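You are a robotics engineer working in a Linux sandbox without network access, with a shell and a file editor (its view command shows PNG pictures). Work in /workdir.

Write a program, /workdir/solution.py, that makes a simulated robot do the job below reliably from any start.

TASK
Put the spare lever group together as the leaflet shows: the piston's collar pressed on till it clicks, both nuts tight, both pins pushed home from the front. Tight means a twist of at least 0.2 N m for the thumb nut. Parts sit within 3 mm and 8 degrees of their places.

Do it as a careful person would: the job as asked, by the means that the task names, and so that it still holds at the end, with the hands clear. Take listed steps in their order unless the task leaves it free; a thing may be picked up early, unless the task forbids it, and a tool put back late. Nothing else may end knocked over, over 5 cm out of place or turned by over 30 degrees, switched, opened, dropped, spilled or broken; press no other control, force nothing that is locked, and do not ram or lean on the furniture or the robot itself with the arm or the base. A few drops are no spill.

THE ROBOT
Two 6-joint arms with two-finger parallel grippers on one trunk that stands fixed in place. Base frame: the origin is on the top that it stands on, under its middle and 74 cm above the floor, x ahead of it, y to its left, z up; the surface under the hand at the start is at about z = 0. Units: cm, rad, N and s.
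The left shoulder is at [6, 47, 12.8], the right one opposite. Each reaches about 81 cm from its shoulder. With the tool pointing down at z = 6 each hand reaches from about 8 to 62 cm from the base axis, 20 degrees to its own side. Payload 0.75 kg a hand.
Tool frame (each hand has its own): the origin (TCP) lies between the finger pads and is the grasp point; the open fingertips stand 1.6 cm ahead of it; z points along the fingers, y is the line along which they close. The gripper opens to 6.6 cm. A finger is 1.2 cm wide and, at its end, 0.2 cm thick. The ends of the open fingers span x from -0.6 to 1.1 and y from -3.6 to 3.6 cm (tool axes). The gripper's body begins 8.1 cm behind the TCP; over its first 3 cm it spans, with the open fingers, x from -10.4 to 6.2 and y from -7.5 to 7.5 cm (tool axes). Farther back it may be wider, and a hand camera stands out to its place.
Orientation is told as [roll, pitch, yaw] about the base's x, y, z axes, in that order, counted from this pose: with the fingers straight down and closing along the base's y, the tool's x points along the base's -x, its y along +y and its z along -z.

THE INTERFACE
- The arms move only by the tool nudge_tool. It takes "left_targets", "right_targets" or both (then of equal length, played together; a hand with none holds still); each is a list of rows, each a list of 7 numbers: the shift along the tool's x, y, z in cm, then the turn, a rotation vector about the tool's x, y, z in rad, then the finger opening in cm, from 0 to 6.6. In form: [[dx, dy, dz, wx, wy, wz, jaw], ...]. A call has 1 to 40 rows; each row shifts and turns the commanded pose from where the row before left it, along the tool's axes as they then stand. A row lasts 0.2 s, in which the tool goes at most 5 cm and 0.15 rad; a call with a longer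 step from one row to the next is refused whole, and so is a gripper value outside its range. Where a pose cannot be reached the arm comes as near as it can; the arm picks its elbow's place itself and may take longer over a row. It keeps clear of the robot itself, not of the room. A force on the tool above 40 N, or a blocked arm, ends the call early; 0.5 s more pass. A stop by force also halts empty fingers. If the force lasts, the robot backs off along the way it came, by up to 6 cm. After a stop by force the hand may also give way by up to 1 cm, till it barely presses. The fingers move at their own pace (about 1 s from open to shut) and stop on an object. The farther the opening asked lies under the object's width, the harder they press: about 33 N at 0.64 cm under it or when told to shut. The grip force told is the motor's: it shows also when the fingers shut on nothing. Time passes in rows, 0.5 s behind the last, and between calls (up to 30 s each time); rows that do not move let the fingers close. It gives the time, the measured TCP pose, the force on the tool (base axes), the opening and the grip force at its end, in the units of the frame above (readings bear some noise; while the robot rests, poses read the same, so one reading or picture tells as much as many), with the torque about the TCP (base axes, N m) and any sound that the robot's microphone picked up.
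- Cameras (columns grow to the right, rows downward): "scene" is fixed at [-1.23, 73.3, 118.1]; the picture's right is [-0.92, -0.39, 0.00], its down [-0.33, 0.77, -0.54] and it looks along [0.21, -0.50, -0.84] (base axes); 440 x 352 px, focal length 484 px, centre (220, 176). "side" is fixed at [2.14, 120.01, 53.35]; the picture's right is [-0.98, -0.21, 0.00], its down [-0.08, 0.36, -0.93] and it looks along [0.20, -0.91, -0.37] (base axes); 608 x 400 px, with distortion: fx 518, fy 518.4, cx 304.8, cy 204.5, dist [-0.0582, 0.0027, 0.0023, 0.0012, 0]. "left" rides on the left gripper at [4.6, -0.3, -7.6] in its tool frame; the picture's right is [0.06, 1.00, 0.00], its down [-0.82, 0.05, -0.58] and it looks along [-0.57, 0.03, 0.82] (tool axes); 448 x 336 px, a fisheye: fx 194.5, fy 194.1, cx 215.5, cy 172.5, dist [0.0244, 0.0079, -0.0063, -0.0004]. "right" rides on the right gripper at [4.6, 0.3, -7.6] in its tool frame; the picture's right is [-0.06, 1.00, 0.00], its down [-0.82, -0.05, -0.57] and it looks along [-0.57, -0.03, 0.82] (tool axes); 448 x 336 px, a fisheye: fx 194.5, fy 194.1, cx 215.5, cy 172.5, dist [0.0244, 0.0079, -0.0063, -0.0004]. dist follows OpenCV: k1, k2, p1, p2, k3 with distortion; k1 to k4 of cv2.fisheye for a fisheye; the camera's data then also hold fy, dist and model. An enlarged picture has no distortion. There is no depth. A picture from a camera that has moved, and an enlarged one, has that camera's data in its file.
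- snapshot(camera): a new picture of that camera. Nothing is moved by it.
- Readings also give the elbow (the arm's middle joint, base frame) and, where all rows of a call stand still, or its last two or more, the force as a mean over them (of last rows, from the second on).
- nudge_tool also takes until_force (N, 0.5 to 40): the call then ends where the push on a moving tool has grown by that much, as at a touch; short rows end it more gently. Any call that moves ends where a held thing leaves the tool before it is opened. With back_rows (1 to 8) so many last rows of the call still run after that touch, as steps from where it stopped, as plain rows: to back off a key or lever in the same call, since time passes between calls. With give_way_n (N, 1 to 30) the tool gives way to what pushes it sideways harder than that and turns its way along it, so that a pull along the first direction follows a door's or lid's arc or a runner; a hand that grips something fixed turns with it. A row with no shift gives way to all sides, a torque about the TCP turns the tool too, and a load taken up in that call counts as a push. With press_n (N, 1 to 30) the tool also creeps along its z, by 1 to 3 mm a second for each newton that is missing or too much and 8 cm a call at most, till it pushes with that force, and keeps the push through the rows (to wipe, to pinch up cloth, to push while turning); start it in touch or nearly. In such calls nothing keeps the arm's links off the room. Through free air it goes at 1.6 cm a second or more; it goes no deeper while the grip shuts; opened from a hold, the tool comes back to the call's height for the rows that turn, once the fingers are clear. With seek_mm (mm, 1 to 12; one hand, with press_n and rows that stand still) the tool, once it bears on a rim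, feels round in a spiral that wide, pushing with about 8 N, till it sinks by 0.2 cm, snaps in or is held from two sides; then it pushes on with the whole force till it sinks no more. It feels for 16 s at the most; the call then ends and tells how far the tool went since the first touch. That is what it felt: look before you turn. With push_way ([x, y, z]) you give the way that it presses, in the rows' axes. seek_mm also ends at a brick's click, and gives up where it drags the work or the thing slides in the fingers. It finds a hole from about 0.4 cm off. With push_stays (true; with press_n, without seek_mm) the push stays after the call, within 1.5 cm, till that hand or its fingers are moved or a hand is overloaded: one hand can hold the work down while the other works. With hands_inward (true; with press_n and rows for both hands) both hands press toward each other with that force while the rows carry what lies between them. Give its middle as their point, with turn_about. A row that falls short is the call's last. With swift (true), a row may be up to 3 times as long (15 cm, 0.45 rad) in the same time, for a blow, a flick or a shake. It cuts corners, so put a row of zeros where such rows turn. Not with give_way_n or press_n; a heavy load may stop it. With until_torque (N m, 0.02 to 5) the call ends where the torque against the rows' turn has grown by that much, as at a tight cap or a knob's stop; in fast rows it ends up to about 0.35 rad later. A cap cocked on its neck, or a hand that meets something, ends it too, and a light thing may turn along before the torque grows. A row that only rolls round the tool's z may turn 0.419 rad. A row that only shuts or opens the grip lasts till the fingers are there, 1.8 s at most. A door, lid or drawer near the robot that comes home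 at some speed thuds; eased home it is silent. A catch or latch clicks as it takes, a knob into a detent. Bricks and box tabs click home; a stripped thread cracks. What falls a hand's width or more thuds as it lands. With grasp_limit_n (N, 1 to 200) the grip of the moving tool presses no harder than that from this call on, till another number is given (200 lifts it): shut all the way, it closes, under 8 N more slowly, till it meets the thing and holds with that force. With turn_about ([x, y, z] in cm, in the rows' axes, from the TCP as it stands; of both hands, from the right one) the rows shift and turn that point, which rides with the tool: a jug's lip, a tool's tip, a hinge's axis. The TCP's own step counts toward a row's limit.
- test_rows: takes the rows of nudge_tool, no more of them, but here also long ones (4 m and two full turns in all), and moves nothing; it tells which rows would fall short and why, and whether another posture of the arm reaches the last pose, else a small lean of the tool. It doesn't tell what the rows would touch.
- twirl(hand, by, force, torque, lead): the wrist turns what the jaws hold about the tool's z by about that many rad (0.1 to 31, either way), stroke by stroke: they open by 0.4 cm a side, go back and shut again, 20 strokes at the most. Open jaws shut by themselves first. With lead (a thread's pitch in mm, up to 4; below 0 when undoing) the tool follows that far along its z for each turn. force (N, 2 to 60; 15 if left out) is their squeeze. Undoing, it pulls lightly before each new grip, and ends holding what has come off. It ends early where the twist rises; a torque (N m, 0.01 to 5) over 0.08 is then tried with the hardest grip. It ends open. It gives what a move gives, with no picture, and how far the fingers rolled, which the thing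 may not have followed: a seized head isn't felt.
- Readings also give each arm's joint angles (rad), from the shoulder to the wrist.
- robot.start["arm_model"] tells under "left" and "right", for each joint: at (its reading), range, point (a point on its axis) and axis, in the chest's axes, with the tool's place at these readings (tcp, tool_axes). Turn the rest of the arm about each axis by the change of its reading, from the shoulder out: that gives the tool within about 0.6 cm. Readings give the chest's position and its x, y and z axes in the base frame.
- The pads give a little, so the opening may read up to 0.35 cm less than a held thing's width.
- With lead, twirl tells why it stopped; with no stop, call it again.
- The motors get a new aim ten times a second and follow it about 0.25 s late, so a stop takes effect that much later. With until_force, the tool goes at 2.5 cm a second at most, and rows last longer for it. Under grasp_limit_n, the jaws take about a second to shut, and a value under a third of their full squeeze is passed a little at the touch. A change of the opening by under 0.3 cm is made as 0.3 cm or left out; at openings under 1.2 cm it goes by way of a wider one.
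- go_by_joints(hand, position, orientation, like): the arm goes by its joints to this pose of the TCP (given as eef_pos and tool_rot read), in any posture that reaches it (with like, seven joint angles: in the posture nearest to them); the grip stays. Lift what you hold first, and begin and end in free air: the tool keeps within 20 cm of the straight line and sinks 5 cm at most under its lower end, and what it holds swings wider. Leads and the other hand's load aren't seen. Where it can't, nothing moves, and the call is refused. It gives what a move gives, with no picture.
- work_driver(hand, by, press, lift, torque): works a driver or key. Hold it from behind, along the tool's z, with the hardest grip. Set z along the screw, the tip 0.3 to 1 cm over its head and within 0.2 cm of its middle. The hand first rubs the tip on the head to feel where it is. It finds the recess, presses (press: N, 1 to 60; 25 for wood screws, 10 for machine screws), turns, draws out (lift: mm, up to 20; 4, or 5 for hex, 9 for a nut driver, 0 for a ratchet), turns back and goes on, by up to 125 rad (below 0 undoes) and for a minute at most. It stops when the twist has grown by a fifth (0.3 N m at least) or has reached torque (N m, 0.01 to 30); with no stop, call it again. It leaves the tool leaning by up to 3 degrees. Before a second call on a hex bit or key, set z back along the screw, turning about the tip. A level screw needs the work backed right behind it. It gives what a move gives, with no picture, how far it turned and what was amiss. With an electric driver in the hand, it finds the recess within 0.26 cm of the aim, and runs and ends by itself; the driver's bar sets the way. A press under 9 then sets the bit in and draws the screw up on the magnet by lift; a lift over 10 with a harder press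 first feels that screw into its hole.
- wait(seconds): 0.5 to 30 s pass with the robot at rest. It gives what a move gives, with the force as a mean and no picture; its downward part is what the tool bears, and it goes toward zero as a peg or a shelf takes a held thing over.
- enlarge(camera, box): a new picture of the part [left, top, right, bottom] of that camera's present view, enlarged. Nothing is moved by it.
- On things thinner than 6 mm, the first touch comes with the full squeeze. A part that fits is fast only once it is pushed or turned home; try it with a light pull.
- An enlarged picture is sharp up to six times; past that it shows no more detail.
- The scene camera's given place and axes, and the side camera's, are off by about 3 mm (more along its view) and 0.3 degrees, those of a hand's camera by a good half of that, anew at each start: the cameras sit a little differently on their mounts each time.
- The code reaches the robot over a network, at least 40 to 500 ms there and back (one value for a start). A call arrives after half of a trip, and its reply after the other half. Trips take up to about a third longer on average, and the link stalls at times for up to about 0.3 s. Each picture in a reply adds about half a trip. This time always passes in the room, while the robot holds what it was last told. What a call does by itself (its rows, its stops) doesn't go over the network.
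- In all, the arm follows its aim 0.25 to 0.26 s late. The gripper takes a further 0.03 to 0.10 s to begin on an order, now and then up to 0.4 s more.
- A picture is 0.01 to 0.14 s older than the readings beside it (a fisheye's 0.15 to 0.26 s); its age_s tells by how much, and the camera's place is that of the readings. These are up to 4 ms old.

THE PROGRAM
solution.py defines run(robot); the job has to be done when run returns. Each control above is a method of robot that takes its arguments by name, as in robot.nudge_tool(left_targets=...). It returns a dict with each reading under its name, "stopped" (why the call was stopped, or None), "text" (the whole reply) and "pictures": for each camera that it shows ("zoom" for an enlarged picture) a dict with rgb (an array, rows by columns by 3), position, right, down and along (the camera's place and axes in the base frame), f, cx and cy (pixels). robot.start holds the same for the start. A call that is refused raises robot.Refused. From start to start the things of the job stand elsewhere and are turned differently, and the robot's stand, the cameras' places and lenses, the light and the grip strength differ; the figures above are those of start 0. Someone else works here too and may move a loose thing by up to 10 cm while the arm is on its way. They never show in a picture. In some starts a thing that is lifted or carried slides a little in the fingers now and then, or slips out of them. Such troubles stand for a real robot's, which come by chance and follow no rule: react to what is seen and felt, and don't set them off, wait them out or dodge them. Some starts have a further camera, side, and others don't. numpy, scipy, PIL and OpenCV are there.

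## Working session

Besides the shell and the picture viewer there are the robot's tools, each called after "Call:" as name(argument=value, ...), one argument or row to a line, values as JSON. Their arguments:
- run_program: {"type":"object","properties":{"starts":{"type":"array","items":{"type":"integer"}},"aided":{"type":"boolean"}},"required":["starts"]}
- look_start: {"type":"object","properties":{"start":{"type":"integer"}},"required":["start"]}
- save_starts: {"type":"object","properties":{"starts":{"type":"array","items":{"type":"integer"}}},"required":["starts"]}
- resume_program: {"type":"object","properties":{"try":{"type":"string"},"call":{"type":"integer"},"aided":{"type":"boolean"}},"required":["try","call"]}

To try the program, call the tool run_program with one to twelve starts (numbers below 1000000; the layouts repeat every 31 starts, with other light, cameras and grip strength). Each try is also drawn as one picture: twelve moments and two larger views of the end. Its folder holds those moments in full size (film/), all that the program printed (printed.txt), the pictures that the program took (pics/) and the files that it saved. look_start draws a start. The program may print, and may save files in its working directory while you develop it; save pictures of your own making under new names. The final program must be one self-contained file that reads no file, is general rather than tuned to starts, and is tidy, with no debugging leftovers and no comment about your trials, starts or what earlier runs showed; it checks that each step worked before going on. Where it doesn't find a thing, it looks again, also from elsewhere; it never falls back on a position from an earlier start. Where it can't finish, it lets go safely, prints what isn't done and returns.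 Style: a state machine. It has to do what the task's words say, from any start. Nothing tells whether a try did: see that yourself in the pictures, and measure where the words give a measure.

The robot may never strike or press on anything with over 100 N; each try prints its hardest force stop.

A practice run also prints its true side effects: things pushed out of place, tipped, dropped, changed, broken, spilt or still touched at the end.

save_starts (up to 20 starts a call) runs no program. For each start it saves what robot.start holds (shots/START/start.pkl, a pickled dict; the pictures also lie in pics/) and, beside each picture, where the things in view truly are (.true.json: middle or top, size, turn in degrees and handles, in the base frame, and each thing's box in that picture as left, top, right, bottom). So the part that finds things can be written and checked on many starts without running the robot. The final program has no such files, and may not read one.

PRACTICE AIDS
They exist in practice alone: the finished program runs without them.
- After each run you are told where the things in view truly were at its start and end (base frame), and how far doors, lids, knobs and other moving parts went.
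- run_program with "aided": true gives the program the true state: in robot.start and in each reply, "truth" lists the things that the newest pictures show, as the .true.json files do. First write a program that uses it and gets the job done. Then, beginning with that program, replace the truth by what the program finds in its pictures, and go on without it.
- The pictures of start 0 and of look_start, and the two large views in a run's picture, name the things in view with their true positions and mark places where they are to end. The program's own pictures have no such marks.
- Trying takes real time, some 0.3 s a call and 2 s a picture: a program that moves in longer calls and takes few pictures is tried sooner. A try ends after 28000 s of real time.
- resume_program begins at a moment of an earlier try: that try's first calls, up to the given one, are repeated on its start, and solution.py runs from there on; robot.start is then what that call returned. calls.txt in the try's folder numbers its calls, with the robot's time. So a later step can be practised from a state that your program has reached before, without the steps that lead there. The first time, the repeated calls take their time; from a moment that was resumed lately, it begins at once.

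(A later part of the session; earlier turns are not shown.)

```bash
cd /workdir; cat src/d_vision.py src/e_belief.py src/f_arms.py
```

```text
# ---------------------------------------------------------------- pictures, and fitting shapes to their edges

class Picture:
    """A camera's picture with its lens; `pose` is the camera's place as the robot tells it."""

    BINS = 8

    def __init__(self, data):
        self.rgb = np.asarray(data["rgb"])
        self.height, self.width = self.rgb.shape[:2]
        self.f = np.array([data["f"], data.get("fy", data["f"])], float)
        self.centre = np.array([data["cx"], data["cy"]], float)
        self.lens, self.dist = data.get("model"), np.array(data.get("dist", ()), float)
        u, _, vt = np.linalg.svd(np.array([data["right"], data["down"], data["along"]], float).T)
        self.pose = frame(u @ vt, data["position"])
        self._gradient, self._maps = None, {}

    def project(self, points):
        """Pixels (whole numbers at their middles) of points given in the camera's axes."""
        points = np.asarray(points, float)
        xy, z = points[..., :2], points[..., 2:]
        if self.lens == "fisheye":
            r = np.linalg.norm(xy, axis=-1, keepdims=True) + 1e-9
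            a = np.minimum(np.arctan2(r, z), 1.6)
            xy = xy / r * a * (1 + sum(k * a ** (2 * i + 2) for i, k in enumerate(self.dist)))
        else:
            xy = xy / np.maximum(z, 0.05)
            if len(self.dist):
                k1, k2, p1, p2, k3 = self.dist
                x, y = xy[..., :1], xy[..., 1:]
                s = np.minimum(x * x + y * y, 2.0)
                xy = xy * (1 + k1 * s + k2 * s * s + k3 * s ** 3) + np.concatenate(
                    [2 * p1 * x * y + p2 * (s + 2 * x * x), p1 * (s + 2 * y * y) + 2 * p2 * x * y], -1)
        return xy * self.f + self.centre - 0.5

    def shows(self, uv, margin=3):
        inside = ((uv[..., 0] > margin) & (uv[..., 0] < self.width - 1 - margin)
                  & (uv[..., 1] > margin) & (uv[..., 1] < self.height - 1 - margin))
        if self.lens == "fisheye":
            inside &= np.linalg.norm((uv - self.centre) / self.f, axis=-1) < 1.08
        return inside

    @property
    def gradient(self):
        """Colour gradients along the columns and rows, with the darks stretched."""
        if self._gradient is None:
            image = cv2.GaussianBlur(np.sqrt(self.rgb.astype(np.float32) + 8) * 22, (0, 0), 0.7)
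            self._gradient = [cv2.Sobel(image, cv2.CV_32F, i, 1 - i, ksize=3, scale=1 / 8) for i in (1, 0)]
        return self._gradient

    def edge_maps(self, blur):
        """For each direction, how near each pixel is to an edge that runs across it, from 0 to 1."""
        if blur not in self._maps:
            gx, gy = self.gradient
            xx, yy, xy = (gx * gx).sum(2), (gy * gy).sum(2), (gx * gy).sum(2)
            angle = 0.5 * np.arctan2(2 * xy, xx - yy)
            power = np.sqrt(xx + yy)
            power = power ** 2 / (power ** 2 + 5.0 ** 2) * (power >= 0.8 * cv2.dilate(power, np.ones((3, 3))))
            disc = cv2.getStructuringElement(cv2.MORPH_ELLIPSE, (2 * int(blur) + 1,) * 2)
            maps = []
            for b in range(self.BINS):
                off = wrap(angle - b * math.pi / self.BINS, math.pi)
                near = cv2.dilate((power * np.exp(-(off / 0.33) ** 2)).astype(np.float32), disc)
                maps.append(cv2.GaussianBlur(near, (0, 0), 0.6 * blur))
            self._maps[blur] = np.array(maps)
        return self._maps[blur]

    def edges_across(self, uv, normal, reach):
        """The strength, from 0 to 1, and the exact offset of the edges on each normal within reach."""
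        offsets = np.arange(-reach - 1, reach + 2, dtype=np.float32)
        along = np.c_[-normal[:, 1], normal[:, 0]]
        spots = uv[:, None] + normal[:, None] * offsets[None, :, None]
        gx, gy = (sum(cv2.remap(g, (spots + along[:, None] * s).astype(np.float32), None, cv2.INTER_LINEAR)
                      for s in (-1.5, 0, 1.5)) / 3 for g in self.gradient)
        nx, ny = normal[:, 0, None, None], normal[:, 1, None, None]
        across = np.linalg.norm(gx * nx + gy * ny, axis=2)
        aside = np.linalg.norm(gy * nx - gx * ny, axis=2)[:, 1:-1]
        before, here, after = across[:, :-2], across[:, 1:-1], across[:, 2:]
        peak = (here > before) & (here >= after)
        fine = 0.5 * (before - after) / np.minimum(before - 2 * here + after, -1e-6)
        strength = peak * here ** 2 / (here ** 2 + 4.0 ** 2) * np.exp(-(np.arctan2(aside, here) / 0.45) ** 2)
        strength *= (here / (here + 25.0)) ** 0.3 * 1.25
        return np.minimum(strength, 1), offsets[1:-1] + np.clip(fine, -0.5, 0.5)


class Fit:
    """A body's pose in a camera's axes, what the edges tell about it, and how well they match."""

    def __init__(self, pose, info, score, count, by_shape):
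        self.pose, self.info, self.score, self.count, self.by_shape = pose, info, score, count, by_shape


def edge_samples(picture, body, pose, blockers, spacing, most=900):
    """Evenly spread points on the body's edges that the picture should show."""
    eye = inv(pose)[:3, 3]
    pixel = max(norm(pose[:3, 3]), 6.0) / picture.f[0]
    points, tangents, owner = visible_edges(body, eye, max(0.05, spacing * pixel),
                                            [(inv(pose) @ M, b) for M, b in blockers])
    uv, _, length = project_edges(picture, pose, points, tangents)
    keep = np.flatnonzero(picture.shows(uv) & (carry(pose, points)[:, 2] > 1) & (length * pixel > 0.2))
    if len(keep) > most:
        keep = keep[np.linspace(0, len(keep) - 1, most).astype(int)]
    return points[keep], tangents[keep], owner[keep]


def project_edges(picture, pose, points, tangents):
    uv = picture.project(carry(pose, points))
    run = (picture.project(carry(pose, points + 0.01 * tangents)) - uv) / 0.01
    return uv, unit(np.c_[-run[:, 1], run[:, 0]]), np.linalg.norm(run, axis=1)


def edge_slopes(picture, pose, points, normal):
    """How far each point moves along its normal, in pixels, for a step of the pose."""
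    where = carry(pose, points)
    uv = picture.project(where)
    slope = np.stack([((picture.project(where + 1e-3 * e) - uv) * normal).sum(1) / 1e-3 for e in EYE], 1)
    return np.c_[slope, np.cross(where - pose[:3, 3], slope)]


def match_edges(picture, uv, normal, sigma):
    """For each point: the offset to its edge, the weight of that, and how sure the match is."""
    strength, offset = picture.edges_across(uv, normal, int(math.ceil(3 * sigma)))
    near = strength * np.exp(-0.5 * (offset / sigma) ** 2)
    total = near.sum(1)
    return (near * offset).sum(1) / (total + 1e-9), total / (total + 0.15), near.max(1)


def refine(picture, body, pose, guess, spread, blockers=(), sigmas=(4, 2.5, 1.5, 1.0)):
    """Pull the pose onto the picture's edges; `guess` with its covariance `spread` holds what they leave open."""
    prior = np.linalg.inv(spread)
    for sigma in sigmas:
        points, tangents, owner = edge_samples(picture, body, pose, blockers, 4)
        if len(points) < 8:
            return None
        for _ in range(4):
            uv, normal, _ = project_edges(picture, pose, points, tangents)
            offset, weight, sure = match_edges(picture, uv, normal, sigma)
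            slopes = edge_slopes(picture, pose, points, normal)
            weight = weight / (1.2 ** 2 + sigma ** 2)
            info = slopes.T @ (slopes * weight[:, None])
            step = np.linalg.solve(info + prior, slopes.T @ (weight * offset) * 1.3 + prior @ gap(pose, guess))
            pose = nudged(pose, step)
            if np.abs(slopes @ step).max() < 0.1 * sigma:
                break
    by_shape = {}
    for tag in {shape.tag for shape in body}:
        mine = np.array([shape.tag == tag for shape in body])[owner]
        by_shape[tag] = (float(sure[mine].mean()) if mine.any() else 0.0, int(mine.sum()))
    return Fit(pose, info, float(sure.mean()), len(points), by_shape)


def slide(picture, body, pose, spread, blockers, tries):
    """Slide the body's outline over the picture as far as `spread` allows; gives the best places with their scores."""
    points, tangents, _ = edge_samples(picture, body, pose, blockers, 7, 260)
    if len(points) < 8:
        return []
    uv, normal, _ = project_edges(picture, pose, points, tangents)
    moves = np.stack([edge_slopes(picture, pose, points, np.tile(e, (len(points), 1))).mean(0) for e in np.eye(2)])
    wander = moves @ spread @ moves.T + np.eye(2)
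    reach = np.minimum(3 * np.sqrt(np.diag(wander)), 130)
    pitch = max(1, int(round(reach.max() / 28)))
    du, dv = (np.arange(-(r // pitch), r // pitch + 1).astype(int) * pitch for r in reach)
    maps = picture.edge_maps(max(2, pitch))
    bins = np.round(np.arctan2(normal[:, 1], normal[:, 0]) / math.pi * picture.BINS).astype(int) % picture.BINS
    u, v = np.round(uv[:, :1]).astype(int) + du, np.round(uv[:, 1:]).astype(int) + dv
    inside = ((v >= 0) & (v < picture.height))[:, :, None] & ((u >= 0) & (u < picture.width))[:, None, :]
    values = maps[bins[:, None, None], v.clip(0, picture.height - 1)[:, :, None], u.clip(0, picture.width - 1)[:, None, :]]
    offsets = np.stack(np.meshgrid(du, dv), -1)
    score = np.where(inside, values, 0.25).mean(0) - 0.004 * (offsets @ np.linalg.inv(wander) * offsets).sum(-1)
    score = score.astype(np.float32)
    peaks = np.argwhere(score >= cv2.dilate(score, np.ones((5, 5))))
    peaks = sorted(peaks, key=lambda p: -score[p[0], p[1]])[:tries]
    gain = spread @ moves.T @ np.linalg.inv(wander)
    return [(float(score[i, j]), nudged(pose, gain @ offsets[i, j])) for i, j in peaks]


def locate(picture, body, guess, spread, blockers=(), starts=None, tries=3):
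    """The best fit of a body near a guess, in the camera's axes; None if the picture does not show it."""
    if starts is None:
        starts = [guess] + [nudged(guess, sign * s) for s in unsure_steps(picture, body, guess, spread)
                            for sign in (1, -1)]
    found = sorted((c for pose in starts for c in slide(picture, body, pose, spread, blockers, 2)), key=lambda c: -c[0])
    fits = [refine(picture, body, pose, guess, spread, blockers) for _, pose in found[:tries]]
    fits = [f for f in fits if f]
    prior = np.linalg.inv(spread)
    return max(fits, key=lambda f: f.score - 0.002 * gap(f.pose, guess) @ prior @ gap(f.pose, guess), default=None)


def unsure_steps(picture, body, pose, spread):
    """Likely steps of the pose that change the outline by more than a slide."""
    points, tangents, _ = edge_samples(picture, body, pose, (), 10, 150)
    if len(points) < 8:
        return []
    slopes = [edge_slopes(picture, pose, points, np.tile(e, (len(points), 1))) for e in np.eye(2)]
    bend = np.vstack([s - s.mean(0) for s in slopes]) / math.sqrt(len(points))
    root = np.linalg.cholesky(spread)
    _, size, ways = np.linalg.svd(bend @ root, full_matrices=False)
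    return [root @ way * k for s, way in zip(size[:3], ways) for k in ((0.8, 1.7) if s > 5 else (1.2,)) if s > 2]


# ---------------------------------------------------------------- what is believed about poses

def spread(across, up, tilt, turn):
    """A pose's covariance from the standard deviations of its shifts and turns."""
    return np.diag([across, across, up, tilt, tilt, turn]) ** 2


def lever_to(point, origin):
    """Takes a shift and a turn about `origin` to the shift of `point` and that turn."""
    A = np.eye(6)
    A[:3, 3:] = -skew(point - origin)
    return A


def in_axes(R):
    return np.kron(np.eye(2), R)


class Belief:
    """One Kalman filter over the arms' joint offsets, the cameras' mounts and the poses of the things."""

    def __init__(self):
        self.members, self.cov = [], np.zeros((0, 0))

    def enrol(self, member):
        self.members.append(member)
        self.cov = np.pad(self.cov, (0, 6))
        return slice(len(self.cov) - 6, len(self.cov))

    def restart(self, member, cov):
        self.cov[member.slot] = self.cov[:, member.slot] = 0
        self.loosen(member, cov)

    def loosen(self, member, cov):
        self.cov[member.slot, member.slot] += cov

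    def expect(self, camera, thing, size):
        """The thing's pose in the camera's axes, the covariance of that, and its slopes by the filter's state."""
        C, M = camera.world(), thing.world()
        slopes = in_axes(C[:3, :3].T) @ (thing.slopes(M[:3, 3]) - camera.slopes(M[:3, 3]))
        guess = inv(C) @ M
        wobble = lever_to(guess[:3, 3], np.zeros(3))
        noise = wobble @ spread(0.015, 0.015, 0.001, 0.001) @ wobble.T + np.diag([0.02] * 3 + [0.025 / size] * 3) ** 2
        return guess, slopes @ self.cov @ slopes.T + noise, slopes

    def learn(self, expected, fit):
        """Take in a fit that was made with the expected pose and its covariance as the prior."""
        guess, cov, slopes = expected
        gain = self.cov @ slopes.T
        step = gain @ np.linalg.solve(cov, gap(guess, fit.pose))
        self.cov -= gain @ np.linalg.solve(np.eye(6) + fit.info @ cov, fit.info) @ gain.T
        self.cov = (self.cov + self.cov.T) / 2
        for member in self.members:
            member.correct(step[member.slot])


class Node:
    """Something with an uncertain pose in its holder's frame, or in the base frame if it has no holder."""

    def __init__(self, belief, pose, cov, holder=None):
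        self.belief, self.slot = belief, belief.enrol(self)
        self.put(pose, cov, holder)

    def put(self, pose, cov, holder=None):
        self.pose, self.holder = pose, holder
        self.belief.restart(self, cov)

    def world(self):
        return self.holder.world() @ self.pose if self.holder else self.pose

    def slopes(self, point):
        """How a point that rides on this node shifts and turns for a step of the filter's state."""
        slopes = self.holder.slopes(point) if self.holder else np.zeros((6, len(self.belief.cov)))
        axes = self.holder.world()[:3, :3] if self.holder else EYE
        slopes[:, self.slot] += lever_to(point, self.world()[:3, 3]) @ in_axes(axes)
        return slopes

    def correct(self, step):
        self.pose = nudged(self.pose, step)


class Thing(Node):
    def __init__(self, belief, kind, pose, cov, holder=None):
        super().__init__(belief, pose, cov, holder)
        self.kind, self.lost = kind, False

    def body(self):
        return seal_body(self.holder.width) if self.kind is SEAL and isinstance(self.holder, Arm) else self.kind.body

    def points(self):
        return carry(self.world(), self.kind.points)

    def middle(self):
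        return carry(self.world(), self.kind.middle)

    def solids(self):
        return posed(self.world(), self.kind.solids)


class Camera(Node):
    """A camera, fixed or on a hand; `lens` is its picture from the start."""

    def __init__(self, belief, name, data, arm=None):
        self.name, self.lens = name, Picture(data)
        self.told = inv(arm.world()) @ self.lens.pose if arm else self.lens.pose
        super().__init__(belief, self.told, spread(0.17, 0.17, 0.003, 0.003) if arm else spread(0.4, 0.5, 0.006, 0.006), arm)


# ---------------------------------------------------------------- the arms

UPPER_ARM, ELBOW_SET, FOREARM, HAND = 30.585, 0.1961, 30.0, 19.97
JOINT_LOW = np.array([-2.9, -1.6, ELBOW_SET + 0.3, -2.9, 0.3, -2.93])
JOINT_HIGH = np.array([2.9, 1.15, 2.98, 2.9, 2.13, 2.93])


def arm_frames(shoulder, q):
    """The tool's pose for these joint angles, with a point on each joint's axis and that axis."""
    waist = rot_z(q[0])
    forearm = waist @ rot_y(q[1] + q[2])
    elbow = shoulder + waist @ rot_y(q[1] + ELBOW_SET)[:, 2] * UPPER_ARM
    wrist = elbow + forearm[:, 2] * FOREARM
    rolled = forearm @ rot_z(q[3])
    R = rolled @ rot_y(q[4]) @ rot_z(q[5])
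    return (frame(R, wrist + R[:, 2] * HAND), [shoulder, shoulder, elbow, wrist, wrist, wrist],
            [UP, waist[:, 1], waist[:, 1], forearm[:, 2], rolled[:, 1], R[:, 2]])


def arm_angles(shoulder, pose):
    """The joint angles for a pose, with the elbow up and the wrist bent forward; out of reach, the arm is straight."""
    x, y, z = pose[:3, 3] - pose[:3, 2] * HAND - shoulder
    c = (x * x + y * y + z * z - UPPER_ARM ** 2 - FOREARM ** 2) / (2 * UPPER_ARM * FOREARM)
    bend = math.acos(min(1.0, max(-1.0, c)))
    waist = math.atan2(y, x)
    rise = math.atan2(math.hypot(x, y), z) - math.atan2(FOREARM * math.sin(bend), UPPER_ARM + FOREARM * math.cos(bend))
    N = (rot_z(waist) @ rot_y(rise + bend)).T @ pose[:3, :3]
    return np.array([waist, rise - ELBOW_SET, bend + ELBOW_SET, math.atan2(N[1, 2], N[0, 2]),
                     math.acos(min(1.0, max(-1.0, N[2, 2]))), math.atan2(N[2, 1], -N[2, 0])])


class Arm:
    """An arm whose joints stand off their readings by `offsets`, and trail their `aim` by the friction `band`."""

    USUAL_BAND = np.radians([0.14, 0.9, 0.43, 0.13, 0.25, 0.16])
    USUAL_SAG = np.radians([0.2, 0.4, 0.4, 0.2, 0.3, 0.2])

    def __init__(self, name, start, belief):
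        self.name, self.belief = name, belief
        self.shoulder = np.round(start["chest position"], 1) + start["arm_model"][name]["point"][1]
        self.offsets, self.slot = np.zeros(6), belief.enrol(self)
        belief.restart(self, np.diag([0.02, 0.015, 0.02, 0.045, 0.035, 0.035]) ** 2)
        self.jaw, self.held, self.grip_width = JAW_MAX, None, 0.0
        self.read(start)
        self.band, self.drag_cov = self.USUAL_BAND.copy(), np.zeros((12, 12))
        self.drag_cov[6:, 6:] = np.outer(self.band, self.band) * (np.eye(6) + 1) * 0.2 ** 2
        self.forget_aim()
        self.camera = Camera(belief, name, start["pictures"][name], self)
        self.fingers = Node(belief, np.eye(4), spread(0.03, 0.03, 0.004, 0.004), self)

    def read(self, reply):
        roll, pitch, yaw = reply[self.name + "_tool_rot"]
        self.read_pose(frame(rot_z(yaw) @ rot_y(pitch) @ rot_x(roll) @ DOWNWARD, reply[self.name + "_eef_pos"]))
        self.width = reply[self.name + "_width"]
        self.force = np.array(reply.get(self.name + "_mean force", reply[self.name + "_wrist_force"]))
        self.moment = np.array(reply[self.name + "_moment"])

    def read_pose(self, pose):
        self.reading = arm_angles(self.shoulder, pose)

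    @property
    def q(self):
        return self.reading + self.offsets

    def pose_at(self, q):
        return arm_frames(self.shoulder, q)[0]

    def world(self):
        return self.pose_at(self.q)

    def slopes(self, point):
        slopes = np.zeros((6, len(self.belief.cov)))
        _, points, axes = arm_frames(self.shoulder, self.q)
        slopes[:, self.slot] = np.vstack([np.cross(axes, point - np.array(points)).T, np.transpose(axes)])
        return slopes

    def correct(self, step):
        self.offsets = self.offsets + step

    def reach(self, pose, slack=0.0):
        """The joint angles for a true pose, or None if they would come near a limit."""
        q = arm_angles(self.shoulder, pose)
        reading = q - self.offsets
        fine = (reading > JOINT_LOW - slack).all() and (reading < JOINT_HIGH + slack).all()
        return q if fine and q[2] > ELBOW_SET + 0.01 else None

    def outline_at(self, q, width):
        """Points on the fingers, on the rest of the hand and along the arm's middle line, in the base frame."""
        pose, points, _ = arm_frames(self.shoulder, q)
        links = np.vstack([np.linspace(points[1], points[2], 7)[4:], np.linspace(points[2], points[3], 9)])
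        return carry(pose, finger_points(width)), carry(pose, PALM_SKIN), links

    def solids(self):
        pose, points, _ = arm_frames(self.shoulder, self.q)
        solids = posed(pose, PALM + [block(-2.9, 2.5, -6.1, 6.1, -7.7, 1.6)])
        for a, b in ((points[1], points[2]), (points[2], points[3])):
            solids.append(column(5.0, -4.0, norm(b - a) + 3.0, at=frame(turn_onto(UP, unit(b - a)), a)))
        return solids

    def jacobian(self, point):
        return self.slopes(point)[:, self.slot]

    def forget_aim(self):
        """After a move that the robot ended itself, the aim is only known to lie within the band."""
        self.aim, self.way = self.reading.copy(), np.zeros(6)
        self.drag_cov[:6] = self.drag_cov[:, :6] = 0
        self.drag_cov[:6, :6] = np.diag(self.band ** 2)

    def doubt_aim(self, degrees):
        self.drag_cov[:6, :6] += np.diag(np.radians(degrees) ** 2)

    def rows_through(self, postures, speed):
        """Rows along straight lines in joint space, with the aim of each joint that moves led by its friction."""
        here = self.reading
        aims = [self.pose_at(self.aim)]
        for q in postures:
            change = q - self.offsets - here
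            self.way = np.sign(change) * (np.abs(change) > 3e-4)
            lead = self.way * self.band
            for count in itertools.count(max(1, int(np.abs(change).max() / 0.14))):
                t = np.arange(1, count + 1) / count
                t = t if count < 4 or len(postures) > 4 else t - 0.1 * np.sin(2 * math.pi * t)
                leg = [self.pose_at(here + change * s + lead) for s in t]
                steps = [gap(a, b) for a, b in zip(aims[-1:] + leg, leg)]
                if all(norm(s[:3]) < max(speed, 4.5 * (i == 0)) and norm(s[3:]) < 0.14 for i, s in enumerate(steps)) \
                        or count > 400:
                    break
            aims, here = aims + leg, here + change
            self.aim = here + lead
        return rows_between(aims)

    def scatter(self):
        """The covariance by which the joints' aim differs from call to call."""
        back = np.linalg.inv(self.jacobian(self.world()[:3, 3]))
        return back @ spread(0.06, 0.06, 0.002, 0.002) @ back.T

    def book(self, far, free):
        """Learn from where the joints came to rest: each one that was driven trails its aim by its band."""
        scatter = self.scatter()
        self.drag_cov[:6, :6] += scatter * (0.08 if free else 0.4) + far * np.diag(self.USUAL_SAG ** 2)
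        self.drag_cov[6:, 6:] += far * np.diag(0.12 * self.USUAL_BAND) ** 2
        driven = self.way != 0
        if driven.any():
            H = np.c_[np.eye(6), -np.diag(self.way)][driven]
            gain = self.drag_cov @ H.T @ np.linalg.inv(H @ self.drag_cov @ H.T + scatter[driven][:, driven])
            step = gain @ (self.reading - self.aim + self.way * self.band)[driven]
            self.drag_cov -= gain @ H @ self.drag_cov
            self.aim = self.aim + step[:6]
            self.band = np.clip(self.band + step[6:] * free, 0.4 * self.USUAL_BAND, 1.9 * self.USUAL_BAND)

    def step_toward(self, goal, point, way, along):
        """The posture that brings `point` surest onto its goal; friction holds the joints that are not driven.

        `along` is the error along `way` that is as bad as half a millimetre across it.
        """
        here = self.world()
        spot = carry(here, point)
        weights = np.zeros((6, 6))
        weights[:3, :3] = (EYE - np.outer(way, way)) / 0.05 + np.outer(way, way) / along
        weights[3:, 3:] = EYE / 0.009
        slopes = weights @ self.jacobian(spot)
        wanted = weights @ np.r_[carry(goal, point) - spot, gap(here, goal)[3:]]
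        scatter = self.scatter()
        shaken = np.clip(1 - 0.6 * self.band / np.sqrt(np.diag(scatter)), 0, 1)
        options = []
        for used in itertools.product((False, True), repeat=6):
            used, change = np.array(used), np.zeros(6)
            change[used] = np.linalg.lstsq(slopes[:, used], wanted, rcond=None)[0]
            H = slopes @ (np.c_[np.eye(6), -np.diag(np.sign(change))] * used[:, None])
            S = slopes * np.where(used, 1, shaken)
            doubt = np.trace(H @ self.drag_cov @ H.T + S @ scatter @ S.T)
            options.append((norm(slopes @ change - wanted) ** 2 + doubt, change))
        return self.q + min(options, key=lambda o: o[0])[1]


def rows_between(poses):
    """The rows that take the tool from the first pose through the others."""
    steps = [inv(a) @ b for a, b in zip(poses, poses[1:])]
    return [[*map(float, s[:3, 3]), *map(float, rotvec(s[:3, :3]))] for s in steps]
```

```bash
cd /workdir; cat src/g_plan.py src/h_moves.py
```

```text
# ---------------------------------------------------------------- grips

class Grip:
    """The tool's pose in a part's frame, the part's width there, and how much this grip is to be avoided."""

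    def __init__(self, pose, width, cost):
        self.pose, self.width, self.cost = pose, width, cost


def pinch(point, width, lean, azimuth=0.0, depth=0.0, cost=0.0, at=np.eye(4), ends=PINCH):
    """A grip from above, leaning about the line along which the fingers close; their ends go `depth` past `point`."""
    R = rot_z(azimuth) @ DOWNWARD @ rot_y(math.radians(lean))
    return Grip(at @ frame(R, point + R @ (depth * UP - ends)), width, cost)


ON_ROLL_AXIS = PINCH * (0, 0, 1)


def grips_for(kind):
    def upright(z, width, leans=(0, 8, -8, 16, -16, 24, -24, 32, -32, -40), x=0.0, y=0.0, cost=0.0, depth=0.0, **more):
        return [pinch((x, y, z + (0 if depth else 0.45 * abs(math.sin(math.radians(lean))))), width, lean, depth=depth,
                      cost=cost + (lean / 30) ** 2, **more) for lean in leans]

    if kind is LINER:
        return upright(6.25, 6.0, depth=1.1)
    if kind is PISTON:
        return upright(11.45, 0.8) + [g for a in range(12) for g in upright(9.6, 1.6, azimuth=a * math.pi / 12, cost=0.6)]
    if kind in (SEAL, SPACER):
        return upright(0.25, 2 * kind.high[0])
    if kind is COLLAR:
        return upright(0.7, 2.7)
    if kind is NUT:
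        return upright(0.6, 2.6, ends=ON_ROLL_AXIS)
    if kind is COVER:
        return [g for y in np.arange(-3.5, 3.6, 0.5) for g in upright(
            0.25, 5.8, range(-45, 36, 5), y=y, azimuth=math.pi / 2, cost=(y / 2) ** 2)]
    if kind is LEVER:
        return [g for a in (0, math.pi) for g in upright(-0.3, 1.68, x=1.7, azimuth=a)]
    return [pinch((0, 0, 0.95), 1.38, sign * lean, depth=0.35, cost=((lean - 50) / 40) ** 2, at=frame(rot_x(math.pi)))
            for lean in (75, 65, 55, 45, 30, 15) for sign in (1, -1)]


def turns_of(kind, count=24):
    """The turns about its z that leave a part as it is."""
    return [flat(0, 0, 0, a) for a in np.linspace(0, 2 * math.pi, kind.symmetry or count, endpoint=False)]


# ---------------------------------------------------------------- postures and ways

FINGER_ROOM = np.tile(np.minimum(0.25 * (PINCH[2] - FINGER_SKIN[:, 2]), 1.2) + 0.1, 2)
LINK_RADIUS, FREE_AIR, TRAVEL_HEIGHT = 4.5, 1.8, 15.0
NO_LOAD = np.zeros((0, 3))
BETWEEN_FINGERS = PINCH - np.outer(np.arange(0, 8, 1.5), UP)


def posture_cost(q):
    """Low for postures far from the joints' limits, with the forearm little rolled."""
    near = np.minimum(q - JOINT_LOW, JOINT_HIGH - q) / (0.3, 0.2, 0.35, 0.3, 0.3, 0.4)
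    return float((np.maximum(1 - near, 0) ** 2).sum() + 0.03 * q[5] ** 2 + 0.2 * q[3] ** 2)


def link_clearance(arm, links, room):
    away = np.linalg.norm(links[:, :2] - arm.shoulder[:2], axis=1) > 18
    return room.distance(links[away], 10.0).min() - LINK_RADIUS if away.any() else 5.0


def elbow_room(arm, q, width, room, own=None):
    """The least share of the room that each part of the hand would like; `own` is the thing between the fingers."""
    fingers, palm, links = arm.outline_at(q, width)
    shares = [(room.distance(fingers, 2.0) / FINGER_ROOM).min(), room.distance(palm, 3.0).min() / 2.5,
              link_clearance(arm, links, room) / 2.5]
    return min(shares + ([own.distance(palm, 1.5).min() / 1.0] if own else []))


def clearance(arm, q, width, room, load):
    fingers, palm, links = arm.outline_at(q, width)
    points = np.vstack([fingers[::3], palm, carry(arm.pose_at(q), np.vstack([load, BETWEEN_FINGERS]))])
    return min(room.distance(points).min(), link_clearance(arm, links, room) + 1.0)


def leaned_into_reach(arm, tool, pivot):
    """The posture for a pose, with the hand leaning toward the shoulder about `pivot` if it has to."""
    axis = unit(np.cross(pivot - arm.shoulder, UP))
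    for lean in np.radians(np.arange(0, 36, 1.5)):
        q = arm.reach(shift(*pivot) @ frame(rot(axis * lean)) @ shift(*-pivot) @ tool)
        if q is not None:
            return q
    return None


def way_out(arm, tool, back, width, room, load=NO_LOAD, rise=0.0):
    """Postures from a pose out into free air: straight by `back`, then up by `rise` at least. None if there is no way."""
    way = [arm.reach(shift(*back * t) @ tool, 0.06) for t in np.linspace(0, 1, int(norm(back) / 1.5) + 2)]
    if any(q is None for q in way):
        return None
    tool = shift(*back) @ tool
    hanging = carry(tool, np.vstack([load, PINCH]))
    pivot = np.r_[carry(tool, PINCH)[:2], hanging[:, 2].min()]
    for height in np.arange(1.5, 26, 1.5):
        q = leaned_into_reach(arm, shift(z=height) @ tool, pivot + UP * height)
        if q is None or elbow_room(arm, q, width, room) < 0.15:
            return None
        way.append(q)
        if height >= rise and clearance(arm, q, width, room, load) >= FREE_AIR:
            return way
    return None


class Stand:
    """How an arm stands to hold a part at some pose: the part's turn, the way out from there, and the cost."""

    def __init__(self, turn, way, cost):
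        self.turn, self.way, self.cost = turn, way, cost


def best_stand(arm, pose, kind, grip, back, width, room, loaded, limit=9.0, turns=None):
    """The best way to hold a part of this kind at `pose` with this grip, or None."""
    options = []
    for turn in turns or turns_of(kind):
        q = arm.reach(pose @ turn @ grip.pose)
        if q is not None and arm.reach(shift(*back) @ pose @ turn @ grip.pose) is not None:
            options.append((posture_cost(q), q, turn))
    own = Room(posed(pose, kind.solids), table=False)
    load = carry(inv(grip.pose), kind.points) if loaded else NO_LOAD
    rated = []
    for cost, q, turn in sorted(options, key=lambda o: o[0]):
        if cost < min([limit] + [r[0] + 0.3 for r in rated]):
            share = elbow_room(arm, q, width, room, own)
            if share > 0.25:
                rated.append((cost + 4 * max(0.0, 1 - share) ** 2, turn))
    for cost, turn in sorted(rated, key=lambda r: r[0])[:4]:
        way = cost < limit and way_out(arm, pose @ turn @ grip.pose, back, width, room, load)
        if way:
            return Stand(turn, way, cost)
    return None


def lowest(arm, q, load):
    return carry(arm.pose_at(q), np.vstack([load, PINCH]))[:, 2].min()


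def lifted(arm, q, load, height):
    """The posture with the hand straight above, leaning if it has to, and all that hangs above `height`."""
    tool, rise = arm.pose_at(q), height - lowest(arm, q, load)
    above = leaned_into_reach(arm, shift(z=rise) @ tool, carry(tool, PINCH) + UP * rise) if rise > 0 else q
    return swung_up(arm, q, load, height) if above is None or np.abs(above - q).max() > 1.0 else above


def swung_up(arm, q, load, height):
    """The posture with the arm swung up about the shoulder till all that hangs is above `height`."""
    q = q.copy()
    while lowest(arm, q, load) < height and q[1] > JOINT_LOW[1] + 0.3:
        q[1] -= 0.03
        q[4] = min(q[4] + 0.03, max(q[4], JOINT_HIGH[4] - 0.05))
        if q[1] + q[2] > 2.2:
            q[2] -= 0.03
            q[4] = min(q[4] + 0.03, JOINT_HIGH[4] - 0.05)
    return q


def free_way(arm, postures, width, room, load):
    """Whether straight lines in joint space through these postures keep clear, by more away from the ends."""
    ends = [arm.pose_at(q)[:3, 3] for q in (postures[0], postures[-1])]
    spare = [min(FREE_AIR, clearance(arm, q, width, room, load)) - 0.4 for q in (postures[0], postures[-1])]
    for a, b in zip(postures, postures[1:]):
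        count = int(np.abs((b - a) * (55, 55, 40, 20, 20, 12)).max() / 2.0) + 1
        for t in np.arange(1, count + 1) / count:
            q = a + (b - a) * t
            here = arm.pose_at(q)[:3, 3]
            wanted = min([3.0] + [s + 0.2 * norm(here - end) for s, end in zip(spare, ends)])
            if clearance(arm, q, width, room, load) < wanted:
                return False
    return True


def route(arm, goal, width, room, load):
    """Postures that take the arm from where it is to `goal`, over the top of what stands on the table."""
    start = arm.q

    def detours():
        if norm(arm.pose_at(start)[:3, 3] - arm.pose_at(goal)[:3, 3]) < 7:
            yield []
        for pull, rise in itertools.product((0, 0.3, 0.6), (lifted, swung_up)):
            for height in TRAVEL_HEIGHT + np.array([0, 4, 8, 13]):
                high = [rise(arm, q, load, height) for q in (start, goal)]
                drawn = [swung_up(arm, q + (0, -pull, pull, 0, 0, 0), load, height) for q in high if pull]
                yield [high[0], *(np.clip(q, JOINT_LOW, JOINT_HIGH) for q in drawn), high[1]]

    for stops in detours():
        postures = [start, *stops, goal]
        if free_way(arm, postures, width, room, load):
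            return [b for a, b in zip(postures, postures[1:]) if np.abs(b - a).max() > 1e-6]
    return None
# ---------------------------------------------------------------- planning to move a part

class Place:
    """Where a part is to rest: a pose on `holder`, or on the table if there is none.

    The part comes along `axis` from `back` cm away and is let go `drop` cm before it is there.
    `gates` are the distances on that way at which it meets an opening.
    """

    def __init__(self, holder, pose, back, drop=0.05, gates=(), axis=UP):
        self.holder, self.pose, self.back, self.drop, self.gates, self.axis = holder, pose, back, drop, gates, axis

    def way(self):
        return self.holder.world()[:3, :3] @ self.axis if self.holder else self.axis

    def world(self, distance=0.0):
        return shift(*self.way() * distance) @ (self.holder.world() @ self.pose if self.holder else self.pose)


class Move:
    """An arm and a grip for a part, with how the arm stands to take it and to leave it."""

    def __init__(self, arm, grip, place, take, leave):
        self.arm, self.grip, self.place, self.take, self.leave = arm, grip, place, take, leave
        self.cost = grip.cost + take.cost + leave.cost


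def wide_for(grip):
    return min(grip.width + 1.4, JAW_MAX)


def loose_for(grip):
    return min(grip.width + 0.7, JAW_MAX)


def way_off(kind, pose, grip, holder=None):
    """The straight way by which a part is taken up; the open fingers come by it too."""
    if kind is PIN and holder:
        return -2.8 * pose[:3, 2]
    ends = carry(pose @ grip.pose, PINCH)[2]
    return UP * max(1.0, carry(pose, kind.points)[:, 2].max() - ends + 0.7)


def stand_to_take(arm, kind, pose, grip, room, holder=None, limit=9.0):
    return best_stand(arm, pose, kind, grip, way_off(kind, pose, grip, holder), wide_for(grip), room, True, limit)


def stand_to_leave(arm, kind, place, grip, room, limit=9.0):
    back = place.way() * (place.back - place.drop)
    return best_stand(arm, place.world(place.drop), kind, grip, back, loose_for(grip), room, True, limit)


def best_move(kind, pose, holder, place, rooms, limit=9.0):
    """The best way for one of the arms in `rooms` to bring a part from `pose` to its place; None if there is none."""
    best = None
    for grip in sorted(grips_for(kind), key=lambda g: g.cost):
        for arm, room in rooms.items():
            left = (best.cost if best else limit) - grip.cost
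            leave = left > 0 and stand_to_leave(arm, kind, place, grip, room, left)
            take = leave and stand_to_take(arm, kind, pose, grip, room, holder, left - leave.cost)
            if take:
                best = Move(arm, grip, place, take, leave)
    return best


def free_spots(kind, room, toward):
    """Places on the table with room round them, the roomiest and nearest to `toward` first."""
    lying = {PIN: shift(z=0.69) @ ALONG_X, LEVER: shift(z=0.8) @ frame(rot_y(-0.02))}.get(kind, np.eye(4))
    yaws = np.arange(8) * math.pi / 4 if kind in (PIN, LEVER) else np.arange(4) * math.pi / 4 if kind.symmetry else [0.0]
    above = Room([], table=False)
    above.back, above.size, above.clutter = room.back, room.size, room.clutter
    rated = []
    for x, y, yaw in itertools.product(np.arange(8, 48, 2.5), np.arange(-30, 31, 2.5), yaws):
        pose = flat(x, y, 0, yaw) @ lying
        free = above.distance(carry(pose, kind.points[::4]), 6.0).min()
        if free > 2.0:
            rated.append((0.08 * norm(pose[:2, 3] - toward) + 0.25 * (6.0 - free) ** 1.5, pose))
    return [Place(None, pose, 1.5) for _, pose in sorted(rated, key=lambda r: r[0])]


def first_move(thing, place, rooms):
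    """The move that brings a thing to its place, or else to a spot on the table from which that can be done."""
    kind, pose = thing.kind, thing.world()
    best = best_move(kind, pose, thing.holder, place, rooms)
    cost = best.cost if best else math.inf
    if cost < 4.0:
        return best
    spots = free_spots(kind, next(iter(rooms.values())), np.array([18.0, 0.0]))
    tried = []
    for spot in spots:
        if len(tried) >= (4 if cost < math.inf else 24):
            break
        if all(norm(gap(spot.pose, other) * (1, 1, 1, 8, 8, 8)) > 6 for other in tried):
            tried.append(spot.pose)
            first = best_move(kind, pose, thing.holder, spot, rooms, min(9.0, cost - 2.5))
            second = first and best_move(kind, spot.pose, None, place, rooms, min(9.0, cost - 2.5 - first.cost))
            if second:
                best, cost = first, first.cost + second.cost + 2.5
    return best
```

```bash
cd /workdir; cat src/i_cell.py src/j_hands.py src/k_fit.py
```

```text
# ---------------------------------------------------------------- the robot and its table

class Trouble(Exception):
    """A step did not go as meant."""


class Cell:
    """The robot with what is known of the things before it: moving, looking and gripping."""

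    def __init__(self, robot):
        self.robot, self.belief = robot, Belief()
        self.arms = [Arm(name, robot.start, self.belief) for name in ("left", "right")]
        self.fixed_cameras = [Camera(self.belief, name, data) for name, data in robot.start["pictures"].items()
                              if name not in ("left", "right")]
        self.things, self.clutter, self.snapped = [], None, False

    def add(self, kind, pose, cov, holder=None):
        self.things.append(Thing(self.belief, kind, pose, cov, holder))
        return self.things[-1]

    def other(self, arm):
        return self.arms[arm is self.arms[0]]

    def room(self, arm, without=(), alone=False):
        """All that the arm has to keep clear of; `alone` takes the other arm to be out of the way."""
        solids = [column(4.7, 0, 6), column(3.3, 6, 24)]
        for each in self.arms:
            base = shift(*each.shoulder[:2])
            solids += [column(10.5, 0, 0.9, at=base), column(6.5, 0, 8, at=base), column(5, 8, 18, at=base)]
        solids += [s for t in self.things if not (t in without or t.lost or t is arm.held) for s in t.solids()]
        return Room(solids + ([] if alone else self.other(arm).solids()), self.clutter)

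    # moving

    def note(self, reply):
        for arm in self.arms:
            arm.read(reply)
        heard = " ".join(line for line in reply["text"].splitlines() if line.startswith("heard"))
        self.snapped |= "snap" in heard or "click" in heard
        return reply

    def play(self, arm, rows, **options):
        for first in range(0, len(rows), 40):
            reply = self.note(self.robot.nudge_tool(
                **{arm.name + "_targets": [row + [arm.jaw] for row in rows[first:first + 40]]}, **options))
            if reply["stopped"]:
                arm.forget_aim()
                raise Trouble(f"the {arm.name} arm stopped: {reply['stopped']}")

    def drive(self, arm, postures, speed, free=True):
        """Move through postures at `speed` cm a row; unless the way is `free`, a shortfall is taken as a touch."""
        before = arm.q
        self.play(arm, arm.rows_through(postures, speed) + [[0.0] * 6])
        far = np.abs(arm.q - before).max()
        if free or norm(gap(arm.world(), arm.pose_at(postures[-1]))[:3]) < 0.35:
            arm.book(far, free)
        self.belief.loosen(arm, np.eye(6) * 1e-6 * min(1.0, far / 0.5 + 0.01))

    def load_of(self, arm):
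        return carry(arm.held.pose, arm.held.kind.points) if arm.held else NO_LOAD

    def travel(self, arm, goal):
        """Go to a posture in free air."""
        postures = route(arm, goal, max(arm.width, arm.jaw), self.room(arm), self.load_of(arm))
        if postures is None:
            raise Trouble(f"no free way for the {arm.name} arm")
        if len(postures) > 1:
            self.drive(arm, postures[:-1], 3.2)
        if postures:
            self.drive(arm, postures[-1:], 2.5)

    def miss(self, arm, goal, point, way):
        """How far `point` (in the tool's frame) is off its goal across and along `way`, and the turn that is left."""
        here = arm.world()
        off = carry(goal, point) - carry(here, point)
        return norm(off - way * (off @ way)), float(off @ way), norm(gap(here, goal)[3:])

    def step(self, arm, goal, point, way, along, speed, free):
        q = arm.reach(goal, 0.1)
        if q is None:
            raise Trouble(f"out of the {arm.name} arm's reach")
        if np.abs(q - arm.q).max() < 0.05:
            q = arm.step_toward(goal, point, way, along)
        self.drive(arm, [q], speed, free)

    def settle(self, arm, goal, point=PINCH, way=-UP, tolerance=0.08, slack=0.2, tries=5, speed=0.6):
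        """Correct the tool's pose till `point` is within `tolerance` of its goal, and within `slack` along `way`."""
        for _ in range(tries):
            across, along, turn = self.miss(arm, goal, point, way)
            if across < tolerance and abs(along) < slack and turn < 0.012 + 0.05 * tolerance:
                break
            self.step(arm, goal, point, way, 0.6 * slack, speed, True)

    def ease(self, arm, goal, step, point=PINCH):
        """Go straight to a pose in corrected steps, unless something holds the tool back; tells how far is left."""
        first, last = arm.world() @ shift(*point), goal @ shift(*point)
        line = last[:3, 3] - first[:3, 3]
        way, count = unit(line), max(1, int(math.ceil(norm(line) / step - 0.2)))
        for done in range(1, count + 3):
            pose = blend(first, last, min(1.0, done / count)) @ shift(*-np.array(point))
            self.step(arm, pose, point, way, 0.07, 0.35, False)
            short = self.miss(arm, pose, point, way)[1]
            if short > 0.45 or done >= count and short < 0.12:
                break
        return self.miss(arm, goal, point, way)[1]

    def shove(self, arm, way, distance):
        """Move the arm's aim straight on, whatever holds the tool; tells how far the tool went."""
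        before, aim = carry(arm.world(), PINCH), arm.pose_at(arm.aim + arm.offsets)
        goal = arm_angles(arm.shoulder, shift(*way * distance) @ aim) - arm.offsets
        rows = rows_between([arm.pose_at(q) for q in np.linspace(arm.aim, goal, int(abs(distance) / 0.2) + 2)])
        arm.aim = goal
        self.play(arm, rows + [[0.0] * 6] * 3)
        return float((carry(arm.world(), PINCH) - before) @ way)

    def set_jaw(self, arm, width, rows=1, **options):
        arm.jaw = float(np.clip(width, 0, JAW_MAX))
        self.play(arm, [[0.0] * 6] * rows, **options)

    # looking

    def picture(self, camera, points=None, least=90):
        """A new picture; enlarged round these points, if there are any."""
        if points is None:
            picture = Picture(self.robot.snapshot(camera=camera.name)["pictures"][camera.name])
        else:
            lens = camera.lens
            uv = lens.project(carry(inv(camera.world()), points))
            low, high = uv.min(0) - 8, uv.max(0) + 8
            grow = np.maximum(least - (high - low), 0) / 2
            limits = ((lens.centre - (130, 170), lens.centre + (130, 110)) if lens.lens == "fisheye"
                      else ((0, 0), (lens.width, lens.height)))
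            low = np.clip(low - grow, np.maximum(limits[0], 0), np.subtract(limits[1], least))
            high = np.clip(high + grow, low + least, limits[1])
            reply = self.robot.enlarge(camera=camera.name, box=[int(v) for v in (*low, *high)])
            picture = Picture(reply["pictures"]["zoom"])
        if camera.holder:
            camera.holder.read_pose(picture.pose @ inv(camera.told))
        return picture

    def blockers(self, camera, thing):
        """What may hide a part of this thing from the camera, in the camera's axes."""
        back = inv(camera.world())
        found = []
        if camera.holder:
            found.append((inv(camera.pose), finger_body(camera.holder.width)))
        aim = carry(back, thing.middle())
        for other in self.things:
            spot = carry(back, other.middle())
            apart = math.acos(np.clip(unit(aim) @ unit(spot), -1, 1))
            sizes = sum(math.asin(min(1.0, t.kind.radius / norm(p))) for t, p in ((thing, aim), (other, spot)))
            if other is not thing and not other.lost and apart < sizes + 0.05:
                found.append((back @ other.world(), other.body()))
        return found

    def measure(self, picture, camera, thing, least=0.42):
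        """Fit a thing to the picture near where it is believed to be, and learn from that; None if it isn't there."""
        expected = self.belief.expect(camera, thing, thing.kind.radius)
        fit = locate(picture, thing.body(), *expected[:2], self.blockers(camera, thing))
        if fit is None or fit.count < 20 or fit.score < least:
            return None
        off = gap(expected[0], fit.pose)
        if off @ np.linalg.solve(expected[1], off) > 40:
            return None
        self.belief.learn(expected, fit)
        return fit

    def measure_fingers(self, arm):
        """Learn how the camera sits on the hand from where it sees the fingertips."""
        tips = carry(arm.world(), [(x, y * (arm.width / 2 + 1.5), z) for x, z in ((-1.5, 0), (1.5, 1.6)) for y in (1, -1)])
        picture = self.picture(arm.camera, tips)
        expected = self.belief.expect(arm.camera, arm.fingers, 4.0)
        fit = locate(picture, finger_body(arm.width), *expected[:2])
        if fit and fit.score > 0.55:
            self.belief.learn(expected, fit)


# ---------------------------------------------------------------- taking, carrying and setting down

SOFT_GRIP_N = 4.0
LOAD_SAG = (0, 0.3, 0.25, 0, 0.15, 0)
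HEAD_TOP = np.array([(x, y, z) for x, z in ((-5.6, 15.8), (3.5, 9.1), (-3.5, 9.1)) for y in (-1, 1)] + [
    (0, y, z) for y in (-5.8, 5.8) for z in (9.1, 11.5)])


class Hands(Cell):
    """The cell with the skills that all parts need."""

    def rooms(self, thing):
        return {arm: self.room(arm, [thing], alone=True) for arm in self.arms}

    def park(self, arm):
        rest = arm_angles(arm.shoulder, frame(DOWNWARD, (22, arm.shoulder[1], 32)))
        if np.abs(arm.q - rest).max() > 0.1:
            self.travel(arm, rest)

    def look(self, arm, things, points=None):
        """Measure things in one picture from the hand; gives a fit or None for each."""
        if points is None:
            points = np.vstack([carry(t.world(), HEAD_TOP) if t.kind is HEAD else t.points() for t in things])
        picture = self.picture(arm.camera, points)
        return [self.measure(picture, arm.camera, thing) for thing in things]

    def look_at_load(self, arm, others=(), points=None):
        """See how the part lies in the fingers now, with other things in the same picture."""
        self.belief.loosen(arm.held, np.diag([0.06, 0.01, 0.06, 0.004, 0.015, 0.004]) ** 2)
        fits = self.look(arm, [arm.held, *others], points)
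        if fits[0] is None:
            self.belief.loosen(arm.held, np.diag([0.4, 0.03, 0.4, 0.02, 0.15, 0.03]) ** 2)
            fits[0] = self.look(arm, [arm.held])[0]
        if fits[0] is None:
            raise Trouble(f"the {arm.held.kind.name} is not seen in the hand")
        return fits[1:]

    def follow(self, arm, way, speed=1.2):
        if way:
            self.drive(arm, way, speed)

    def take(self, thing, move):
        """Come down on a part, looking at it twice, grip it and lift it into free air."""
        arm, grip, kind = move.arm, move.grip, thing.kind
        room = self.room(arm, [thing], alone=True)

        def tool():
            return thing.world() @ move.take.turn @ grip.pose

        def back():
            return way_off(kind, thing.world(), grip, thing.holder)

        self.park(self.other(arm))
        self.set_jaw(arm, wide_for(grip))
        way = way_out(arm, tool(), back(), arm.jaw, room, rise=4.0) or move.take.way
        self.travel(arm, way[-1])
        for closer in (True, False):
            self.belief.loosen(thing, spread(0.1, 0.0, 0.0, 0.01 * bool(kind.symmetry)))
            if self.look(arm, [thing])[0] is None:
                raise Trouble(f"the {kind.name} is not where it was")
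            if closer:
                self.settle(arm, shift(*back()) @ tool(), tolerance=0.3, slack=0.5, tries=2, speed=1.2)
        self.settle(arm, shift(*back()) @ tool(), way=-unit(back()), tolerance=0.12, slack=0.4)
        if self.ease(arm, tool(), 0.9) > 0.35:
            raise Trouble(f"the fingers met something beside the {kind.name}")
        self.settle(arm, tool(), tolerance=0.16, slack=0.17, tries=2)
        out = back()
        self.set_jaw(arm, 0.0, grasp_limit_n=SOFT_GRIP_N if kind is SEAL else 200)
        if not -0.6 < arm.width - grip.width < 0.3:
            raise Trouble(f"the grip on the {kind.name} is {arm.width:.2f} cm wide")
        pose = inv(arm.world()) @ thing.world() @ move.take.turn
        pose[1, 3] = inv(grip.pose)[1, 3]
        thing.put(pose, np.diag([0.12, 0.04, 0.12, 0.015, 0.04, 0.02]) ** 2, arm)
        arm.held, arm.grip_width = thing, max(arm.width, grip.width)
        arm.doubt_aim(LOAD_SAG)
        way = way_out(arm, arm.world(), out, arm.width, room, self.load_of(arm))
        if way is None:
            raise Trouble(f"no way to lift the {kind.name}")
        self.follow(arm, way[1:], 0.8)
        self.look_at_load(arm)

    def let_go(self, arm, place, turn, cov):
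        """Open the fingers a little, and draw the hand back into free air."""
        thing = arm.held
        self.set_jaw(arm, arm.grip_width + 0.8, rows=3, grasp_limit_n=200)
        arm.held = None
        arm.doubt_aim(LOAD_SAG)
        thing.put(place.pose @ turn, cov, place.holder)
        self.withdraw(arm, place.way(), [thing])

    def withdraw(self, arm, axis, near):
        """Back off along an axis till the fingers are past the things that they are `near`, then go up."""
        ends = carry(arm.world(), PINCH)
        past = max(float(((t.points() - ends) @ axis).max()) for t in near) + 0.6
        room = self.room(arm, near)
        for distance in (past, 1.5, 0.5):
            way = way_out(arm, arm.world(), axis * max(0.5, min(distance, past)), arm.width, room, rise=2.0)
            if way:
                return self.follow(arm, way[1:], 1.0)
        raise Trouble(f"no way out for the {arm.name} hand")

    def bring(self, arm, place, guides=()):
        """Carry the held part to the start of its way in, and through each gate; gives the turn that it has there."""
        thing, kind = arm.held, arm.held.kind
        stand = stand_to_leave(arm, kind, place, Grip(inv(thing.pose), arm.width, 0), self.room(arm, alone=True), 30.0)
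        if stand is None:
            raise Trouble(f"the {kind.name} cannot be brought to its place in this grip")
        self.park(self.other(arm))
        self.travel(arm, stand.way[-1])

        def tool(distance):
            return place.world(distance) @ stand.turn @ inv(thing.pose)

        def lead():
            return carry(thing.pose, LEADS.get(kind, (0, 0, 0)))

        def passes(gate):
            self.look_at_load(arm, guides)
            self.settle(arm, tool(gate + 0.35), lead(), -place.way())
            if self.ease(arm, tool(max(gate - 0.65, place.drop)), 1.2, lead()) < 0.3:
                return True
            self.step(arm, tool(gate + 0.5), lead(), place.way(), 0.1, 0.4, True)
            return False

        self.look_at_load(arm, guides)
        self.settle(arm, tool(place.back), lead(), -place.way(), tolerance=0.25, slack=0.3, tries=2, speed=1.0)
        for gate in place.gates:
            if self.miss(arm, tool(gate + 0.5), lead(), -place.way())[1] > 0.6:
                self.ease(arm, tool(gate + 0.5), 1.0, lead())
            if not any(passes(gate) for _ in range(5)):
                raise Trouble(f"the {kind.name} does not go in")
        if self.miss(arm, tool(place.drop), lead(), -place.way())[1] > 0.12:
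            self.ease(arm, tool(place.drop), 0.8, lead())
        return stand.turn


LEADS = {PIN: (0, 0, 2.5), LEVER: (POST_X / 2, 0, -0.8)}


# ---------------------------------------------------------------- pressing, screwing and pinning

class Fitter(Hands):
    """The skills that make the parts fast."""

    def push_home(self, arm, way, most=37.0):
        """Push on in short steps till a snap is heard or the force has reached `most`."""
        self.snapped, beyond = False, 0.0
        while beyond < 4.5 and norm(arm.force) < most and not self.snapped:
            step = 0.4 if 0.5 < beyond and norm(arm.force) < most - 10 else 0.25
            beyond = max(0.0, beyond + step - self.shove(arm, way, step))
        self.shove(arm, way, -beyond)
        return self.snapped

    def press_collar(self, collar, piston):
        """Press on the collar's boss with the fingertips on both sides of the rod."""
        seat = piston.world() @ shift(z=3.2)
        options = []
        for arm in self.arms:
            room = self.room(arm, [collar, piston], alone=True)
            for lean in (0, 5, -5, 10, -10, 15, -15):
                grip = pinch((0, 0, 1.6), 1.8, lean)
                stand = best_stand(arm, seat, COLLAR, grip, UP * 8.5, 1.9, room, False)
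                if stand:
                    options.append((stand.cost + (lean / 10) ** 2, arm, grip, stand))
        if not options:
            raise Trouble("no way to press the collar")
        _, arm, grip, stand = min(options, key=lambda o: o[0])

        def tool(height):
            return shift(z=height) @ piston.world() @ shift(z=3.2) @ stand.turn @ grip.pose

        self.park(self.other(arm))
        self.set_jaw(arm, 3.4, rows=3)
        self.travel(arm, stand.way[-1])
        self.look(arm, [piston.holder, piston])
        self.settle(arm, tool(8.5), tolerance=0.2, slack=0.4, tries=3)
        self.ease(arm, tool(5.2), 1.5)
        self.set_jaw(arm, 1.85, rows=4)
        self.look(arm, [piston.holder, piston])
        self.settle(arm, tool(5.0))
        self.ease(arm, tool(0.5), 0.7)
        clicked = self.push_home(arm, -UP)
        self.ease(arm, tool(3.0), 1.5)
        self.set_jaw(arm, 3.4, rows=3)
        self.withdraw(arm, UP, [piston])
        return clicked
```

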